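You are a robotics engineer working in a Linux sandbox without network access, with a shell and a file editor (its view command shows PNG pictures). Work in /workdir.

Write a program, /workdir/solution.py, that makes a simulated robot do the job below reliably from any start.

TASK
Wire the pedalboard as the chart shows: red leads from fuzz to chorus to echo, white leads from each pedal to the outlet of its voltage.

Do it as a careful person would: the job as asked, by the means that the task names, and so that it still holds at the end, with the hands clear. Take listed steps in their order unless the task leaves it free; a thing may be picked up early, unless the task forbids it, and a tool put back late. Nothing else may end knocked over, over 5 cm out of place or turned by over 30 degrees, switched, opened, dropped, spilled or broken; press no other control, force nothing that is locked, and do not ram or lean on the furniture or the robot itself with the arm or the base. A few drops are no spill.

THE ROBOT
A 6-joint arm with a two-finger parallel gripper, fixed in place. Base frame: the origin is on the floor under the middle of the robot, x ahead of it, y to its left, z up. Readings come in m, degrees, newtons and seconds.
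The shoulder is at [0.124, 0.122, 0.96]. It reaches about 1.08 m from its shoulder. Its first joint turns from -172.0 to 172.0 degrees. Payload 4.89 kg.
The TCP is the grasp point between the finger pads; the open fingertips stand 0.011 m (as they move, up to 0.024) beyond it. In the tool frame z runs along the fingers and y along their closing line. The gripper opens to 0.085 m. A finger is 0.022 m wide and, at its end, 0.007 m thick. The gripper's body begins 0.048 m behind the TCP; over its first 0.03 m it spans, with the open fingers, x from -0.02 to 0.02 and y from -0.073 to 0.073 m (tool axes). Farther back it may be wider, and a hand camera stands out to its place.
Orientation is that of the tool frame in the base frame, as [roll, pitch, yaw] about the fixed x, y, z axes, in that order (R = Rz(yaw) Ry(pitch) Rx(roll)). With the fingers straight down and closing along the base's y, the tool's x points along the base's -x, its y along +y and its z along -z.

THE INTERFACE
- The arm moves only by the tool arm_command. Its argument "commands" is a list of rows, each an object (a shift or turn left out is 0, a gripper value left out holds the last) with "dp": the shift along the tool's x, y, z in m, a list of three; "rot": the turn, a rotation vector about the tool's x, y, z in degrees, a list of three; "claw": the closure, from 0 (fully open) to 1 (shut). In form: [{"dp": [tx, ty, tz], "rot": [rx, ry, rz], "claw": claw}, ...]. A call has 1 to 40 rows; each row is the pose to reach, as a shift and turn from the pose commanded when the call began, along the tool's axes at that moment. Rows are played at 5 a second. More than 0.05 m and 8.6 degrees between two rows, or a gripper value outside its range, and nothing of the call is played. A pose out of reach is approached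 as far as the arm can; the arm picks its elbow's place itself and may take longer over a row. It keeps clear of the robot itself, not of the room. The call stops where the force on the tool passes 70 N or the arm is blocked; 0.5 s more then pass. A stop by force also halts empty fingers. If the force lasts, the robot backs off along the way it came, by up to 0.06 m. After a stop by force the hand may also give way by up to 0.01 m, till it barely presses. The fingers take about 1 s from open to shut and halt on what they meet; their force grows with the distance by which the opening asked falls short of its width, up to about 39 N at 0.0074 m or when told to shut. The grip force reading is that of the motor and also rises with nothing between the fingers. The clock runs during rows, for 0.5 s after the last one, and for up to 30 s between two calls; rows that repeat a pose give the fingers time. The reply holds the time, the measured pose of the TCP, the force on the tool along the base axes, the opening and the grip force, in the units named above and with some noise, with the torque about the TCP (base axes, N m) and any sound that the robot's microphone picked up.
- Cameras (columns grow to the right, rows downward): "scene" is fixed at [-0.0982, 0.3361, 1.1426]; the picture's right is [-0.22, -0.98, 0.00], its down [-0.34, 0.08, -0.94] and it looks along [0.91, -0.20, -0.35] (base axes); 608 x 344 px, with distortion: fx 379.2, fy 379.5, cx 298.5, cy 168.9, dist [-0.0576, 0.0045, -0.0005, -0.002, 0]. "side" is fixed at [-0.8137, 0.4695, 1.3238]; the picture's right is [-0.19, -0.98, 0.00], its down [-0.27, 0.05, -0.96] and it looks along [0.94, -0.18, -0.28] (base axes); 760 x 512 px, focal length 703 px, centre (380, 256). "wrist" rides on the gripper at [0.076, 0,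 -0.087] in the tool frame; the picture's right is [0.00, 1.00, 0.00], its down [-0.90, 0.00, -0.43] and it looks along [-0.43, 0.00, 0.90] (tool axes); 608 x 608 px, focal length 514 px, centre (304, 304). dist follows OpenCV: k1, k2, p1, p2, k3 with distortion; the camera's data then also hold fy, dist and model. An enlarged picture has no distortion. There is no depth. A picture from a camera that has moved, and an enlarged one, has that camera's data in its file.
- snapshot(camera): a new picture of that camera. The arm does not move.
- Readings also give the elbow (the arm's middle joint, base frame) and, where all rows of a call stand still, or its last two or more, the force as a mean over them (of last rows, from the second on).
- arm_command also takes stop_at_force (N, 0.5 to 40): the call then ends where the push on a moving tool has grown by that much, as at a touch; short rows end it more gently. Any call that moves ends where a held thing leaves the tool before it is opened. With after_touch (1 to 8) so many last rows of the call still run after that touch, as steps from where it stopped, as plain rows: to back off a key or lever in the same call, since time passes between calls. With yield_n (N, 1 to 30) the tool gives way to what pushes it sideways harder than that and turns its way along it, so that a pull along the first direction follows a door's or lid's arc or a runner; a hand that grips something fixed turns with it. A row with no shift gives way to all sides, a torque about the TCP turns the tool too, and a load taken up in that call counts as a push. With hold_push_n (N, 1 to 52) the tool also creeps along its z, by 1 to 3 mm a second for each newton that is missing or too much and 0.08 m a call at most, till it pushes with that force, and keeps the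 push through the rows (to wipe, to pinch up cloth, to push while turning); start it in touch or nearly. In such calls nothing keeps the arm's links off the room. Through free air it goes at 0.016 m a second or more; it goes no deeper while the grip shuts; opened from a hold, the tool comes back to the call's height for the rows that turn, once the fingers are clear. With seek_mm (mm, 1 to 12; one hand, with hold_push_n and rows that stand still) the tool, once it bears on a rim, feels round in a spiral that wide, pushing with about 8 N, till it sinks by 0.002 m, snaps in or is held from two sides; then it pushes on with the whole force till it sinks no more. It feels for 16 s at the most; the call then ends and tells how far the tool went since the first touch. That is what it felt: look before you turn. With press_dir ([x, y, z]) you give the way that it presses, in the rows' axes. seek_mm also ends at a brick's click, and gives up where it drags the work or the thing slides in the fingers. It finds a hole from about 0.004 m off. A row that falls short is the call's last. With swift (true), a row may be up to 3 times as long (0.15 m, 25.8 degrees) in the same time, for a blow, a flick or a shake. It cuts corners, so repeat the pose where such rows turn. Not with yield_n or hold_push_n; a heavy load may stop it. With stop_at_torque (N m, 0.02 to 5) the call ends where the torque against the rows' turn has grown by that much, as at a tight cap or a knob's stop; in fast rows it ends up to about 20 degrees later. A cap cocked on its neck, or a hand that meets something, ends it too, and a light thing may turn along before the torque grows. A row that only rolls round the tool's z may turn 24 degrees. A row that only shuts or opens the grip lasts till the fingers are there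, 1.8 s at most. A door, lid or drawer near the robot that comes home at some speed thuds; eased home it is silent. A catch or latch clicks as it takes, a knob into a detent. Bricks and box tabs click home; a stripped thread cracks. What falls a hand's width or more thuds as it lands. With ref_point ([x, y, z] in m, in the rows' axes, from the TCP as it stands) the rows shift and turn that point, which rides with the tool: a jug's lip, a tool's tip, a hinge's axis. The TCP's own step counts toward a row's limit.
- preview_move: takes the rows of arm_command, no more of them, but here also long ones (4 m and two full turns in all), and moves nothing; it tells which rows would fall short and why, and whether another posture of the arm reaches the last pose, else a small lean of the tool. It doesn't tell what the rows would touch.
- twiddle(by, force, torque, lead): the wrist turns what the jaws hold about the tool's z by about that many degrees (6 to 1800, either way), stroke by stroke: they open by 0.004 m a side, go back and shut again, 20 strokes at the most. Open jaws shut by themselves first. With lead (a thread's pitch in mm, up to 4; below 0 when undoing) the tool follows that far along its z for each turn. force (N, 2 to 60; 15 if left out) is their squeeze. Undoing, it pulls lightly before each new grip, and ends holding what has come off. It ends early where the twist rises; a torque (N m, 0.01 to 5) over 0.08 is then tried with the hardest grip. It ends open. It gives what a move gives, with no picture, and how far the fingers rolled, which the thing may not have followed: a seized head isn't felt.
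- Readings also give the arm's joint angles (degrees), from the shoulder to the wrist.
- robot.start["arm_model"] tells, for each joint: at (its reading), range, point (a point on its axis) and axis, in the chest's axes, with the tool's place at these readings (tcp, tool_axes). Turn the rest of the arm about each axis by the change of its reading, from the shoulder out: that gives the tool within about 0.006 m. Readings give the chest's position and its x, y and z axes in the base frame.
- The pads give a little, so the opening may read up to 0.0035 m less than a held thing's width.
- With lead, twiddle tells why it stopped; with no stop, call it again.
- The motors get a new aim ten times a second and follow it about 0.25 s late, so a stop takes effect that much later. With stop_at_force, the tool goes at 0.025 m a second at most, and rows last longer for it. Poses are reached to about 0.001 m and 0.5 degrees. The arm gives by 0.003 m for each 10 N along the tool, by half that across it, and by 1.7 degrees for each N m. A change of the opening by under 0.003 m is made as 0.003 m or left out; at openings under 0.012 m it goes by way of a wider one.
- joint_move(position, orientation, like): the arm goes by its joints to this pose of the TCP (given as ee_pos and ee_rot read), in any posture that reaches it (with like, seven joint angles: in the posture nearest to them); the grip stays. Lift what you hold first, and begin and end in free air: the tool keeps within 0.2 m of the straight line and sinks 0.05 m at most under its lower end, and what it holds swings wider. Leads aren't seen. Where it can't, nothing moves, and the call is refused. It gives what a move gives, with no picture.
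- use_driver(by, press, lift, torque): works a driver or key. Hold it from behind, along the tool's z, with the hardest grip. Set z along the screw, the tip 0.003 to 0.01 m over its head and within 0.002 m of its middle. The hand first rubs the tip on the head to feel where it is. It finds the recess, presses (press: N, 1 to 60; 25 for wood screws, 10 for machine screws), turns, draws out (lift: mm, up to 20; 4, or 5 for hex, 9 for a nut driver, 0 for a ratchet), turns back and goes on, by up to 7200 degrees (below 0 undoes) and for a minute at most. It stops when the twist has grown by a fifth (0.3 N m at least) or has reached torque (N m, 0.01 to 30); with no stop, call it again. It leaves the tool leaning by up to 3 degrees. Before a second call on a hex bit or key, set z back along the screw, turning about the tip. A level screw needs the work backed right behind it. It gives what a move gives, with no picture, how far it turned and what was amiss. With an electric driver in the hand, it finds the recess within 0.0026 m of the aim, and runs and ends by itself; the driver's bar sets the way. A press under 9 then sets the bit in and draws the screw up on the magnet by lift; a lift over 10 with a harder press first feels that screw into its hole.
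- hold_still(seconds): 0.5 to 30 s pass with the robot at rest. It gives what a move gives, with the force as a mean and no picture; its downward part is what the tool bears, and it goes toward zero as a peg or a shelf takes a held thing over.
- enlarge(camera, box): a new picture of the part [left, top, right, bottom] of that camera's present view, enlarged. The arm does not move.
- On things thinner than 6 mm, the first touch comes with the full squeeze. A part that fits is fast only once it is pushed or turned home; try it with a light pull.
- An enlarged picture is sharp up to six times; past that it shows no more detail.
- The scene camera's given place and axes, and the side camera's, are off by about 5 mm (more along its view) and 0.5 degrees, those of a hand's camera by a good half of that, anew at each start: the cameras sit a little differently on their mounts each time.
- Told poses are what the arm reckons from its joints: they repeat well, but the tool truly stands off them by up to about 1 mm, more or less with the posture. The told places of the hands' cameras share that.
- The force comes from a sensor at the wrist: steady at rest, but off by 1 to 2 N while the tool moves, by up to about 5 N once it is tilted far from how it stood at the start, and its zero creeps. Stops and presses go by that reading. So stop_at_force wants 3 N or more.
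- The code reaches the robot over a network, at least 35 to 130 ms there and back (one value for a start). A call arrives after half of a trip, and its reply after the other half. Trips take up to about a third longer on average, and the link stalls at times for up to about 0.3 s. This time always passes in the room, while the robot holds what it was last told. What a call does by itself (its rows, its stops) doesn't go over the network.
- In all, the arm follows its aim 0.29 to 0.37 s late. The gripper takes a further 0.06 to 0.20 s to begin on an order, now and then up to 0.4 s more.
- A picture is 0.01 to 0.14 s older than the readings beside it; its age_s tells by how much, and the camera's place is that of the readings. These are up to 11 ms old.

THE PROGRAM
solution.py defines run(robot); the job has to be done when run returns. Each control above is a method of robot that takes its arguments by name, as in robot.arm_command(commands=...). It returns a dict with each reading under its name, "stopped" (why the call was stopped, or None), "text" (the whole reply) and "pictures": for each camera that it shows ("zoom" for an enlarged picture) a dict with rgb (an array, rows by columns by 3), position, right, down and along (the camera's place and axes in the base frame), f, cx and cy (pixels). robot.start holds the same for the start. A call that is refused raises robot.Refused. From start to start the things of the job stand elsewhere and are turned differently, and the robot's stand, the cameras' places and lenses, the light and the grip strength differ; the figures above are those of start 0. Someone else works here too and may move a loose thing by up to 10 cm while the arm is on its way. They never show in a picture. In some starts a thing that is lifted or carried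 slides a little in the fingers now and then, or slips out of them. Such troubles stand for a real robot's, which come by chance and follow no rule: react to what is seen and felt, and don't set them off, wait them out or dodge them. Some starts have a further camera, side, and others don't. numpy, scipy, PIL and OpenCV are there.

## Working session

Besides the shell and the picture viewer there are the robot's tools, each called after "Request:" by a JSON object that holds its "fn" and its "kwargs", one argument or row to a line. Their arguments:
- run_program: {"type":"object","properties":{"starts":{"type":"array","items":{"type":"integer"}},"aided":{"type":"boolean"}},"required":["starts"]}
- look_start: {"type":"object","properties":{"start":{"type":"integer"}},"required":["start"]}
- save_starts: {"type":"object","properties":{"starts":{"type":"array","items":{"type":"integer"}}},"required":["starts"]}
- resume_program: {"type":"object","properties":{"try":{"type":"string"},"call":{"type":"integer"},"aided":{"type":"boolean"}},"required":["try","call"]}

Start 0 reads:
time_s: 0.0
ee_pos: [0.5935, -0.129, 1.0768]
ee_rot: [180.0, 0.0, 180.0]
force: [0.0, 0.0, 0.0]
moment: [0.0, 0.0, 0.0]
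grip_width: 0.0853
grip_force: 0.0
joint angles: [-27.7, 6.2, 0.0, 93.2, 99.3, 90.0, -27.7]
elbow: [0.1039, -0.0151, 1.383]
chest position: [0.0001, -0.0001, 0.9599]
chest axes: [[1.0, 0.0, 0.0], [0.0, 1.0, 0.0], [0.0, 0.0, 1.0]]
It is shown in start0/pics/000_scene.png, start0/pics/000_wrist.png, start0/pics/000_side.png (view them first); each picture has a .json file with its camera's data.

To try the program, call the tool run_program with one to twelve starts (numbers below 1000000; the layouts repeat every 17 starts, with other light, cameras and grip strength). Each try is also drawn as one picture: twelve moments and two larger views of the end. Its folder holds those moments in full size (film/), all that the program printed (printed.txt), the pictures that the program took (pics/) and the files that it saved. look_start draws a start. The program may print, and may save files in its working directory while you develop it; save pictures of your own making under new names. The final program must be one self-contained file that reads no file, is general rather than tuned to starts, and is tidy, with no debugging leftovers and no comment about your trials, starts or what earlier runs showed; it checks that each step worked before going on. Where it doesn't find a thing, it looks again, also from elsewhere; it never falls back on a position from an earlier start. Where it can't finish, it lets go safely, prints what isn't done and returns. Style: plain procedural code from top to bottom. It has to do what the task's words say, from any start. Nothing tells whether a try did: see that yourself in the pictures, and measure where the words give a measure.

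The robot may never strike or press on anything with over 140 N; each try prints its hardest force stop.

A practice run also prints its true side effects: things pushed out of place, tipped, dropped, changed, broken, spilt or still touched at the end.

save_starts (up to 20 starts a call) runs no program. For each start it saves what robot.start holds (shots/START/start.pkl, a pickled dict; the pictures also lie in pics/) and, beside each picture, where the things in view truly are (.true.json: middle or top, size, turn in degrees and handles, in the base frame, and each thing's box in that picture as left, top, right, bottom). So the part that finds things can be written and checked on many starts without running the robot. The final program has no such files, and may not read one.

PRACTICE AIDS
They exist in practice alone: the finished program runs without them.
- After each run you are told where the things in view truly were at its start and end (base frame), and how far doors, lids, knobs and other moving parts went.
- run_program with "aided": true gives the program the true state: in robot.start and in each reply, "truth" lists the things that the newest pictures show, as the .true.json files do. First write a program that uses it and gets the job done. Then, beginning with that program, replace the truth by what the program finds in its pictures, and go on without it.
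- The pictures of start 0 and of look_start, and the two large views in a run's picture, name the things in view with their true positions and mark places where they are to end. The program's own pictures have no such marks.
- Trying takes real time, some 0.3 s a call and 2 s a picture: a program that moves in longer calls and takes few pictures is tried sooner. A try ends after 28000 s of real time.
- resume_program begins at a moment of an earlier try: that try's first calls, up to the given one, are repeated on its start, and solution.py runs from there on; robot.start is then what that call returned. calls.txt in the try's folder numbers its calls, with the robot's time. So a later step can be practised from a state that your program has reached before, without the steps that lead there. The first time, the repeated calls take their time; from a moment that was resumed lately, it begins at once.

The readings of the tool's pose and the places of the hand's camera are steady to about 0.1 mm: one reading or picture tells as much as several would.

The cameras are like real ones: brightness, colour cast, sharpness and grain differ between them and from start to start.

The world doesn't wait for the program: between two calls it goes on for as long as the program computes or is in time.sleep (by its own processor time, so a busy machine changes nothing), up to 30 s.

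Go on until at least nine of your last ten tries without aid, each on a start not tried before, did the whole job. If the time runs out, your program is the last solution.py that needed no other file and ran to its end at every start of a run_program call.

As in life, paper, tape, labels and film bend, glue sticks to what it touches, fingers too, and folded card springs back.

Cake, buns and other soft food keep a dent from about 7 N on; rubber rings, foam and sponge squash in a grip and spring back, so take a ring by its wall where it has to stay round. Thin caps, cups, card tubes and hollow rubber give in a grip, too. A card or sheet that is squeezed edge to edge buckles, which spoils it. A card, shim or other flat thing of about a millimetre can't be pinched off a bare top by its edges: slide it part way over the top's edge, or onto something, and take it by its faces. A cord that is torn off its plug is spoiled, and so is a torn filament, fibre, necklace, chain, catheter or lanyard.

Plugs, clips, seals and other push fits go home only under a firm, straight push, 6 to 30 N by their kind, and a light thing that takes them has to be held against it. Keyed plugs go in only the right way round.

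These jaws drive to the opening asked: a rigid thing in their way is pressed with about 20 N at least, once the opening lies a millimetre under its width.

```bash
cd /workdir; ls -laR . | head -50; for f in start0/pics/*.json; do echo $f; cat $f; echo; done; nproc; python3 -c "import cv2, scipy, numpy; print(cv2.__version__, scipy.__version__, numpy.__version__)"
```

```text
.:
total 16
drwxr-xr-x  4 agent agent 4096 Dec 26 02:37 .
drwxr-xr-x 22 root  root  4096 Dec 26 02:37 ..
drwxr-xr-x  2 agent agent 4096 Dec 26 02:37 pics
drwxr-xr-x  3 agent agent 4096 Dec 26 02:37 start0

./pics:
total 8
drwxr-xr-x 2 agent agent 4096 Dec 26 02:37 .
drwxr-xr-x 4 agent agent 4096 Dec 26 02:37 ..

./start0:
total 12
drwxr-xr-x 3 agent agent 4096 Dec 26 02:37 .
drwxr-xr-x 4 agent agent 4096 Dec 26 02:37 ..
drwxr-xr-x 2 agent agent 4096 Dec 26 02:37 pics

./start0/pics:
total 1328
drwxr-xr-x 2 agent agent   4096 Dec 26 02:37 .
drwxr-xr-x 3 agent agent   4096 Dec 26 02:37 ..
-rw-r--r-- 1 agent agent    279 Jan  1  1970 000_scene.json
-rw-r--r-- 1 agent agent 330100 Jan  1  1970 000_scene.png
-rw-r--r-- 1 agent agent    200 Jan  1  1970 000_side.json
-rw-r--r-- 1 agent agent 526722 Jan  1  1970 000_side.png
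-rw-r--r-- 1 agent agent    196 Jan  1  1970 000_wrist.json
-rw-r--r-- 1 agent agent 479100 Jan  1  1970 000_wrist.png
start0/pics/000_scene.json
{"position": [-0.0982, 0.3361, 1.1426], "right": [-0.2151, -0.9766, 0.0], "down": [-0.3435, 0.0757, -0.9361], "along": [0.9142, -0.2013, -0.3517], "f": 379.2, "cx": 298.5, "cy": 168.9, "fy": 379.5, "dist": [-0.0576, 0.0045, -0.0005, -0.002, 0], "model": "radial", "age_s": 0.021}
start0/pics/000_side.json
{"position": [-0.8137, 0.4695, 1.3238], "right": [-0.1919, -0.9814, 0.0], "down": [-0.2746, 0.0537, -0.9601], "along": [0.9422, -0.1843, -0.2798], "f": 703.4, "cx": 380.0, "cy": 256.0, "age_s": 0.032}
start0/pics/000_wrist.json
{"position": [0.5177, -0.1292, 1.1639], "right": [-0.0011, 1.0, 0.0004], "down": [0.9023, 0.0008, 0.4312], "along": [0.4312, 0.0008, -0.9023], "f": 514.1, "cx": 304.0, "cy": 304.0, "age_s": 0.035}
2
4.12.0 1.16.1 2.3.5
```

View /workdir/start0/pics/000_scene.png

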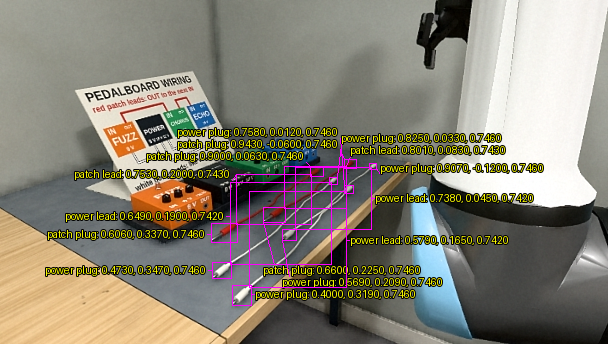

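View /workdir/start0/pics/000_wrist.png

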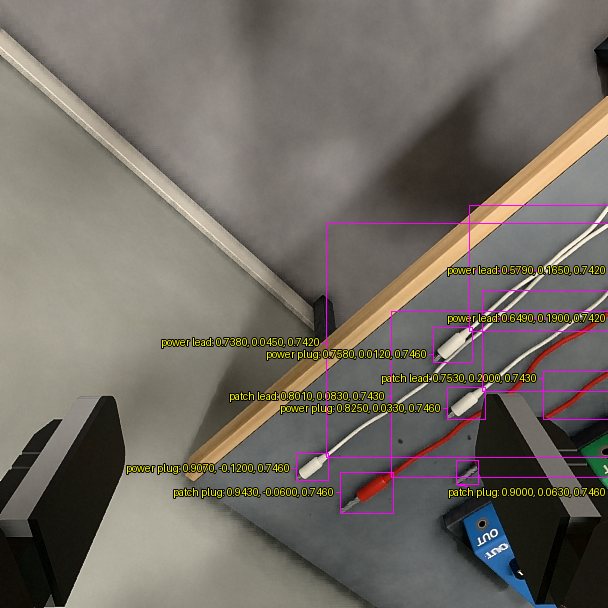

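View /workdir/start0/pics/000_side.png

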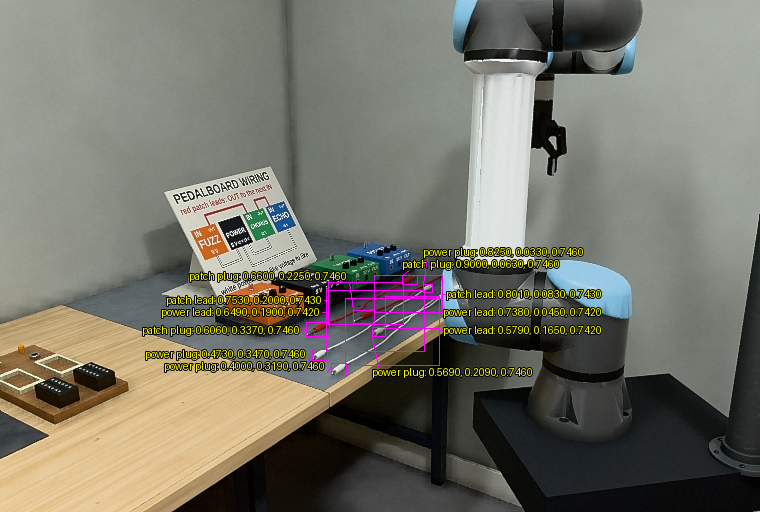

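Request:
{"fn": "save_starts", "kwargs": {
  "starts": [0,1,2,3,4,5,6,7,8,9,10,11,12,13,14,15,16]
}}

```text
shots/0: start.pkl, pics/000_scene.true.json, pics/000_wrist.true.json, pics/000_side.true.json
shots/1: start.pkl, pics/000_scene.true.json, pics/000_wrist.true.json, pics/000_side.true.json
shots/2: start.pkl, pics/000_scene.true.json, pics/000_wrist.true.json, pics/000_side.true.json
shots/3: start.pkl, pics/000_scene.true.json, pics/000_wrist.true.json, pics/000_side.true.json
shots/4: start.pkl, pics/000_scene.true.json, pics/000_wrist.true.json, pics/000_side.true.json
shots/5: start.pkl, pics/000_scene.true.json, pics/000_wrist.true.json, pics/000_side.true.json
shots/6: start.pkl, pics/000_scene.true.json, pics/000_wrist.true.json, pics/000_side.true.json
shots/7: start.pkl, pics/000_scene.true.json, pics/000_wrist.true.json, pics/000_side.true.json
shots/8: start.pkl, pics/000_scene.true.json, pics/000_wrist.true.json, pics/000_side.true.json
shots/9: start.pkl, pics/000_scene.true.json, pics/000_wrist.true.json, pics/000_side.true.json
shots/10: start.pkl, pics/000_scene.true.json, pics/000_wrist.true.json, pics/000_side.true.json
shots/11: start.pkl, pics/000_scene.true.json, pics/000_wrist.true.json, pics/000_side.true.json
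shots/12: start.pkl, pics/000_scene.true.json, pics/000_wrist.true.json, pics/000_side.true.json
shots/13: start.pkl, pics/000_scene.true.json, pics/000_wrist.true.json, pics/000_side.true.json
shots/14: start.pkl, pics/000_scene.true.json, pics/000_wrist.true.json, pics/000_side.true.json
shots/15: start.pkl, pics/000_scene.true.json, pics/000_wrist.true.json, pics/000_side.true.json
shots/16: start.pkl, pics/000_scene.true.json, pics/000_wrist.true.json, pics/000_side.true.json
```

```bash
cd /workdir; ls shots/0 shots/0/pics; cat shots/0/pics/000_scene.true.json; echo; cat shots/0/pics/000_side.true.json; python3 -c "
import pickle
d=pickle.load(open('shots/0/start.pkl','rb'))
for k,v in d.items():
    if k=='pictures':
        for c,p in v.items(): print(c,{a:(b if a!='rgb' else b.shape) for a,b in p.items()})
    else: print(k,v)
"
```

```text
shots/0:
pics
start.pkl

shots/0/pics:
000_scene.json
000_scene.png
000_scene.true.json
000_side.json
000_side.png
000_side.true.json
000_wrist.json
000_wrist.png
000_wrist.true.json
{"time_s": 0.0, "things": [{"name": "patch lead", "centre": [0.753, 0.2, 0.743], "corners": [[0.632, 0.313, 0.747], [0.873, 0.087, 0.747], [0.873, 0.087, 0.747], [0.632, 0.313, 0.747]], "top_z": 0.747, "box": [236, 174, 311, 224]}, {"name": "patch plug", "centre": [0.606, 0.337, 0.746], "size": [0.013, 0.013, 0.076], "yaw": 49.0, "tilt": 90, "foot_top_z": [0.74, 0.753], "box": [211, 223, 237, 242]}, {"name": "patch plug", "centre": [0.9, 0.063, 0.746], "size": [0.013, 0.013, 0.076], "yaw": 49.0, "tilt": 90, "foot_top_z": [0.74, 0.753], "box": [310, 166, 323, 176]}, {"name": "patch lead", "centre": [0.801, 0.083, 0.743], "corners": [[0.685, 0.2, 0.747], [0.918, -0.035, 0.747], [0.918, -0.035, 0.747], [0.685, 0.2, 0.747]], "top_z": 0.747, "box": [284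, 166, 346, 208]}, {"name": "patch plug", "centre": [0.66, 0.225, 0.746], "size": [0.013, 0.013, 0.076], "yaw": 47.0, "tilt": 90, "foot_top_z": [0.74, 0.753], "box": [263, 207, 285, 222]}, {"name": "patch plug", "centre": [0.943, -0.06, 0.746], "size": [0.013, 0.013, 0.076], "yaw": 47.0, "tilt": 90, "foot_top_z": [0.74, 0.753], "box": [344, 159, 356, 168]}, {"name": "power lead", "centre": [0.649, 0.19, 0.742], "corners": [[0.489, 0.333, 0.746], [0.809, 0.046, 0.746], [0.809, 0.046, 0.746], [0.489, 0.333, 0.746]], "top_z": 0.746, "box": [230, 182, 331, 264]}, {"name": "power plug", "centre": [0.473, 0.347, 0.746], "size": [0.011, 0.011, 0.046], "yaw": -132.0, "tilt": 90, "foot_top_z": [0.74, 0.751], "box": [212, 262, 231, 278]}, {"name": "power plug", "centre": [0.825, 0.033, 0.746], "size": [0.011, 0.011, 0.046], "yaw": -132.0, "tilt": 90, "foot_top_z": [0.74, 0.751], "box": [329, 177, 337, 184]}, {"name": "power lead", "centre": [0.738, 0.045, 0.742], "corners": [[0.584, 0.195, 0.746], [0.892, -0.105, 0.746], [0.892, -0.105, 0.746], [0.584, 0.195, 0.746]], "top_z": 0.746, "box": [295, 167, 371, 229]}, {"name": "power plug", "centre": [0.569, 0.209, 0.746], "size": [0.011, 0.011, 0.046], "yaw": -134.0, "tilt": 90, "foot_top_z": [0.74, 0.751], "box": [282, 229, 296, 240]}, {"name": "power plug", "centre": [0.907, -0.12, 0.746], "size": [0.011, 0.011, 0.046], "yaw": -134.0, "tilt": 90, "foot_top_z": [0.74, 0.751], "box": [369, 163, 376, 169]}, {"name": "power lead", "centre": [0.579, 0.165, 0.742], "corners": [[0.416, 0.305, 0.746], [0.742, 0.025, 0.746], [0.742, 0.025, 0.746], [0.416, 0.305, 0.746]], "top_z": 0.746, "box": [249, 191, 346, 287]}, {"name": "power plug", "centre": [0.4, 0.319, 0.746], "size": [0.011, 0.011, 0.046], "yaw": -131.0, "tilt": 90, "foot_top_z": [0.74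, 0.751], "box": [232, 285, 251, 305]}, {"name": "power plug", "centre": [0.758, 0.012, 0.746], "size": [0.011, 0.011, 0.046], "yaw": -131.0, "tilt": 90, "foot_top_z": [0.74, 0.751], "box": [344, 185, 353, 193]}]}
{"time_s": 0.0, "things": [{"name": "patch lead", "centre": [0.753, 0.2, 0.743], "corners": [[0.632, 0.313, 0.747], [0.873, 0.087, 0.747], [0.873, 0.087, 0.747], [0.632, 0.313, 0.747]], "top_z": 0.747, "box": [328, 282, 403, 324]}, {"name": "patch plug", "centre": [0.606, 0.337, 0.746], "size": [0.013, 0.013, 0.076], "yaw": 49.0, "tilt": 90, "foot_top_z": [0.74, 0.753], "box": [306, 322, 329, 336]}, {"name": "patch plug", "centre": [0.9, 0.063, 0.746], "size": [0.013, 0.013, 0.076], "yaw": 49.0, "tilt": 90, "foot_top_z": [0.74, 0.753], "box": [402, 275, 417, 284]}, {"name": "patch lead", "centre": [0.801, 0.083, 0.743], "corners": [[0.685, 0.2, 0.747], [0.918, -0.035, 0.747], [0.918, -0.035, 0.747], [0.685, 0.2, 0.747]], "top_z": 0.747, "box": [374, 275, 442, 312]}, {"name": "patch plug", "centre": [0.66, 0.225, 0.746], "size": [0.013, 0.013, 0.076], "yaw": 47.0, "tilt": 90, "foot_top_z": [0.74, 0.753], "box": [353, 310, 374, 323]}, {"name": "patch plug", "centre": [0.943, -0.06, 0.746], "size": [0.013, 0.013, 0.076], "yaw": 47.0, "tilt": 90, "foot_top_z": [0.74, 0.753]}, {"name": "power lead", "centre": [0.649, 0.19, 0.742], "corners": [[0.489, 0.333, 0.746], [0.809, 0.046, 0.746], [0.809, 0.046, 0.746], [0.489, 0.333, 0.746]], "top_z": 0.746, "box": [326, 290, 424, 351]}, {"name": "power plug", "centre": [0.473, 0.347, 0.746], "size": [0.011, 0.011, 0.046], "yaw": -132.0, "tilt": 90, "foot_top_z": [0.74, 0.751], "box": [312, 349, 327, 360]}, {"name": "power plug", "centre": [0.825, 0.033, 0.746], "size": [0.011, 0.011, 0.046], "yaw": -132.0, "tilt": 90, "foot_top_z":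 [0.74, 0.751], "box": [423, 284, 432, 292]}, {"name": "power lead", "centre": [0.738, 0.045, 0.742], "corners": [[0.584, 0.195, 0.746], [0.892, -0.105, 0.746], [0.892, -0.105, 0.746], [0.584, 0.195, 0.746]], "top_z": 0.746, "box": [385, 296, 439, 328]}, {"name": "power plug", "centre": [0.569, 0.209, 0.746], "size": [0.011, 0.011, 0.046], "yaw": -134.0, "tilt": 90, "foot_top_z": [0.74, 0.751], "box": [372, 327, 385, 336]}, {"name": "power plug", "centre": [0.907, -0.12, 0.746], "size": [0.011, 0.011, 0.046], "yaw": -134.0, "tilt": 90, "foot_top_z": [0.74, 0.751]}, {"name": "power lead", "centre": [0.579, 0.165, 0.742], "corners": [[0.416, 0.305, 0.746], [0.742, 0.025, 0.746], [0.742, 0.025, 0.746], [0.416, 0.305, 0.746]], "top_z": 0.746, "box": [345, 298, 439, 365]}, {"name": "power plug", "centre": [0.4, 0.319, 0.746], "size": [0.011, 0.011, 0.046], "yaw": -131.0, "tilt": 90, "foot_top_z": [0.74, 0.751], "box": [331, 363, 346, 375]}, {"name": "power plug", "centre": [0.758, 0.012, 0.746], "size": [0.011, 0.011, 0.046], "yaw": -131.0, "tilt": 90, "foot_top_z": [0.74, 0.751]}]}stopped None
text time_s: 0.0
ee_pos: [0.5935, -0.129, 1.0768]
ee_rot: [180.0, 0.0, 180.0]
force: [0.0, 0.0, 0.0]
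moment: [0.0, 0.0, 0.0]
grip_width: 0.0853
grip_force: 0.0
joint angles: [-27.7, 6.2, 0.0, 93.2, 99.3, 90.0, -27.7]
elbow: [0.1039, -0.0151, 1.383]
chest position: [0.0001, -0.0001, 0.9599]
chest axes: [[1.0, 0.0, 0.0], [0.0, 1.0, 0.0], [0.0, 0.0, 1.0]]
time_s 0.0
ee_pos [0.5935, -0.129, 1.0768]
ee_rot [180.0, 0.0, 180.0]
force [0.0, 0.0, 0.0]
moment [0.0, 0.0, 0.0]
grip_width 0.0853
grip_force 0.0
joint angles [-27.7, 6.2, 0.0, 93.2, 99.3, 90.0, -27.7]
elbow [0.1039, -0.0151, 1.383]
chest position [0.0001, -0.0001, 0.9599]
chest axes [[1.0, 0.0, 0.0], [0.0, 1.0, 0.0], [0.0, 0.0, 1.0]]
scene {'position': array([-0.0982,  0.3361,  1.1426]), 'right': array([-0.2151, -0.9766,  0.    ]), 'down': array([-0.3435,  0.0757, -0.9361]), 'along': array([ 0.9142, -0.2013, -0.3517]), 'f': 379.2, 'cx': 298.5, 'cy': 168.9, 'fy': 379.5, 'dist': array([-0.0576,  0.0045, -0.0005, -0.002 ,  0.    ]), 'model': 'radial', 'age_s': 0.021, 'rgb': (344, 608, 3)}
wrist {'position': array([ 0.5177, -0.1292,  1.1639]), 'right': array([-1.1e-03,  1.0e+00,  4.0e-04]), 'down': array([9.023e-01, 8.000e-04, 4.312e-01]), 'along': array([ 4.312e-01,  8.000e-04, -9.023e-01]), 'f': 514.1, 'cx': 304.0, 'cy': 304.0, 'age_s': 0.035, 'rgb': (608, 608, 3)}
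side {'position': array([-0.8137,  0.4695,  1.3238]), 'right': array([-0.1919, -0.9814,  0.    ]), 'down': array([-0.2746,  0.0537, -0.9601]), 'along': array([ 0.9422, -0.1843, -0.2798]), 'f': 703.4, 'cx': 380.0, 'cy': 256.0, 'age_s': 0.032, 'rgb': (512, 760, 3)}
arm_model {'at': [-27.71, 6.16, 0.0, 93.15, 99.29, 89.99, -27.71], 'range': [[-170.0, 170.0], [-95.0, 112.0], [0.0, 0.0], [2.0, 164.0], [-66.0, 273.0], [-170.0, 170.0], [-175.0, 175.0]], 'point': [[0.06, 0.0, 0.0], [0.1242, 0.1222, 0.0], [0.1242, 0.1222, 0.0], [0.1036, -0.015, 0.4225], [0.4461, -0.1949, 0.3591], [0.5051, -0.0825, 0.3591], [0.5936, -0.129, 0.2591]], 'axis': [[0.0, 0.0, 1.0], [0.4651, 0.8853, 0.0], [0.0, 0.0, 0.0], [0.4651, 0.8853, 0.0], [-0.4651, -0.8853, 0.0], [-0.8853, 0.4651, 0.0003], [-0.0002, 0.0003, -1.0]], 'slides': [False, False, False, False, False, False, False], 'tcp': [0.5936, -0.1289, 0.117], 'tool_axes': [[-1.0, 0.0001, 0.0002], [0.0001, 1.0, 0.0003], [-0.0002, 0.0003, -1.0]]}
```

```bash
cd /workdir; mkdir -p tmp; cat > tmp/mont.py <<'E'
import pickle,numpy as np,cv2
for cam,name in (('scene','sc'),('wrist','wr'),('side','sd')):
    ims=[]
    for i in range(17):
        d=pickle.load(open(f'shots/{i}/start.pkl','rb'))
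        if cam not in d['pictures']: 
            print(i,'no',cam); continue
        im=d['pictures'][cam]['rgb'][:,:,::-1].copy()
        if cam=='scene': print(i,im.shape,d['ee_pos'],d['ee_rot'],d['pictures'][cam]['position'],d['pictures'][cam]['f'], d['pictures']['wrist']['f'], d['pictures']['wrist']['rgb'].shape,list(d['pictures']['wrist'].keys()))
        im=cv2.resize(im,(608,344) if cam=='scene' else (400,400) if cam=='wrist' else (608,410))
        cv2.putText(im,str(i),(5,25),0,1,(0,255,255),2)
        ims.append(im)
    n=3 if cam!='wrist' else 5
    while len(ims)%n: ims.append(ims[0]*0)
    cv2.imwrite(f'tmp/{name}.png',np.vstack([np.hstack(ims[i:i+n]) for i in range(0,len(ims),n)]))
E
python3 tmp/mont.py
```

```text
0 (344, 608, 3) [0.5935, -0.129, 1.0768] [180.0, 0.0, 180.0] [-0.0982  0.3361  1.1426] 379.2 514.1 (608, 608, 3) ['position', 'right', 'down', 'along', 'f', 'cx', 'cy', 'age_s', 'rgb']
1 (344, 608, 3) [0.5581, 0.0528, 1.0539] [-180.0, 0.0, 180.0] [-0.0358  0.2881  1.2196] 407.6 514.1 (608, 608, 3) ['position', 'right', 'down', 'along', 'f', 'cx', 'cy', 'age_s', 'rgb']
2 (344, 608, 3) [0.5576, 0.0552, 1.0086] [-180.0, 0.0, 180.0] [0.0753 0.3642 1.5838] 367.2 514.1 (608, 608, 3) ['position', 'right', 'down', 'along', 'f', 'cx', 'cy', 'age_s', 'rgb']
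3 (344, 608, 3) [0.3804, 0.2364, 1.0403] [180.0, 0.1, -179.9] [0.2791 0.3165 1.6104] 388.9 514.1 (608, 608, 3) ['position', 'right', 'down', 'along', 'f', 'cx', 'cy', 'age_s', 'rgb']
4 (344, 608, 3) [0.4338, 0.2358, 1.0811] [180.0, 0.1, -179.9] [0.532  0.6397 1.5815] 451.2 514.1 (608, 608, 3) ['position', 'right', 'down', 'along', 'f', 'cx', 'cy', 'age_s', 'rgb']
5 (344, 608, 3) [0.6021, -0.1289, 1.0298] [180.0, 0.0, 180.0] [-0.0802  0.347   1.4965] 391.9 514.1 (608, 608, 3) ['position', 'right', 'down', 'along', 'f', 'cx', 'cy', 'age_s', 'rgb']
6 (344, 608, 3) [0.5122, -0.2525, 1.0582] [180.0, 0.0, 180.0] [-0.1291  0.2614  1.2056] 451.2 514.1 (608, 608, 3) ['position', 'right', 'down', 'along', 'f', 'cx', 'cy', 'age_s', 'rgb']
7 (344, 608, 3) [0.3748, 0.2565, 1.0174] [-180.0, 0.1, -180.0] [-0.1798 -0.0297  1.1749] 451.2 514.1 (608, 608, 3) ['position', 'right', 'down', 'along', 'f', 'cx', 'cy', 'age_s', 'rgb']
8 (344, 608, 3) [0.4318, -0.1447, 1.0069] [180.0, 0.0, -180.0] [0.1845 0.2948 1.5447] 354.1 514.1 (608, 608, 3) ['position', 'right', 'down', 'along', 'f', 'cx', 'cy', 'age_s', 'rgb']
9 (344, 608, 3) [0.56, 0.0216, 1.1024] [180.0, 0.0, 180.0] [-0.0364  0.4099  1.1119] 410.9 514.1 (608, 608, 3) ['position', 'right', 'down', 'along', 'f', 'cx', 'cy', 'age_s', 'rgb']
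10 (344, 608, 3) [0.2478, 0.3947, 1.0411] [179.9, 0.0, -179.9] [-0.9014  0.3642  1.4539] 451.2 514.1 (608, 608, 3) ['position', 'right', 'down', 'along', 'f', 'cx', 'cy', 'age_s', 'rgb']
11 (344, 608, 3) [0.4876, -0.2587, 1.0267] [-180.0, 0.0, -180.0] [0.0857 0.5044 1.5238] 398.1 514.1 (608, 608, 3) ['position', 'right', 'down', 'along', 'f', 'cx', 'cy', 'age_s', 'rgb']
12 (344, 608, 3) [0.6251, 0.0747, 1.0072] [180.0, 0.0, -180.0] [0.069  0.3382 1.6126] 357.4 514.1 (608, 608, 3) ['position', 'right', 'down', 'along', 'f', 'cx', 'cy', 'age_s', 'rgb']
13 (344, 608, 3) [0.425, 0.4549, 1.0658] [-180.0, 0.0, -180.0] [0.7048 0.7826 1.5287] 417.2 514.1 (608, 608, 3) ['position', 'right', 'down', 'along', 'f', 'cx', 'cy', 'age_s', 'rgb']
14 (344, 608, 3) [0.496, -0.3594, 1.0733] [180.0, 0.1, 180.0] [-0.1654  0.2653  1.4168] 409.8 514.1 (608, 608, 3) ['position', 'right', 'down', 'along', 'f', 'cx', 'cy', 'age_s', 'rgb']
15 (344, 608, 3) [0.5377, -0.2232, 1.0672] [-180.0, 0.0, -180.0] [-0.1441  0.2308  1.2524] 410.3 514.1 (608, 608, 3) ['position', 'right', 'down', 'along', 'f', 'cx', 'cy', 'age_s', 'rgb']
16 (344, 608, 3) [0.4642, 0.3662, 1.0686] [180.0, 0.0, 180.0] [-0.0515  0.3459  1.1306] 447.8 514.1 (608, 608, 3) ['position', 'right', 'down', 'along', 'f', 'cx', 'cy', 'age_s', 'rgb']
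```

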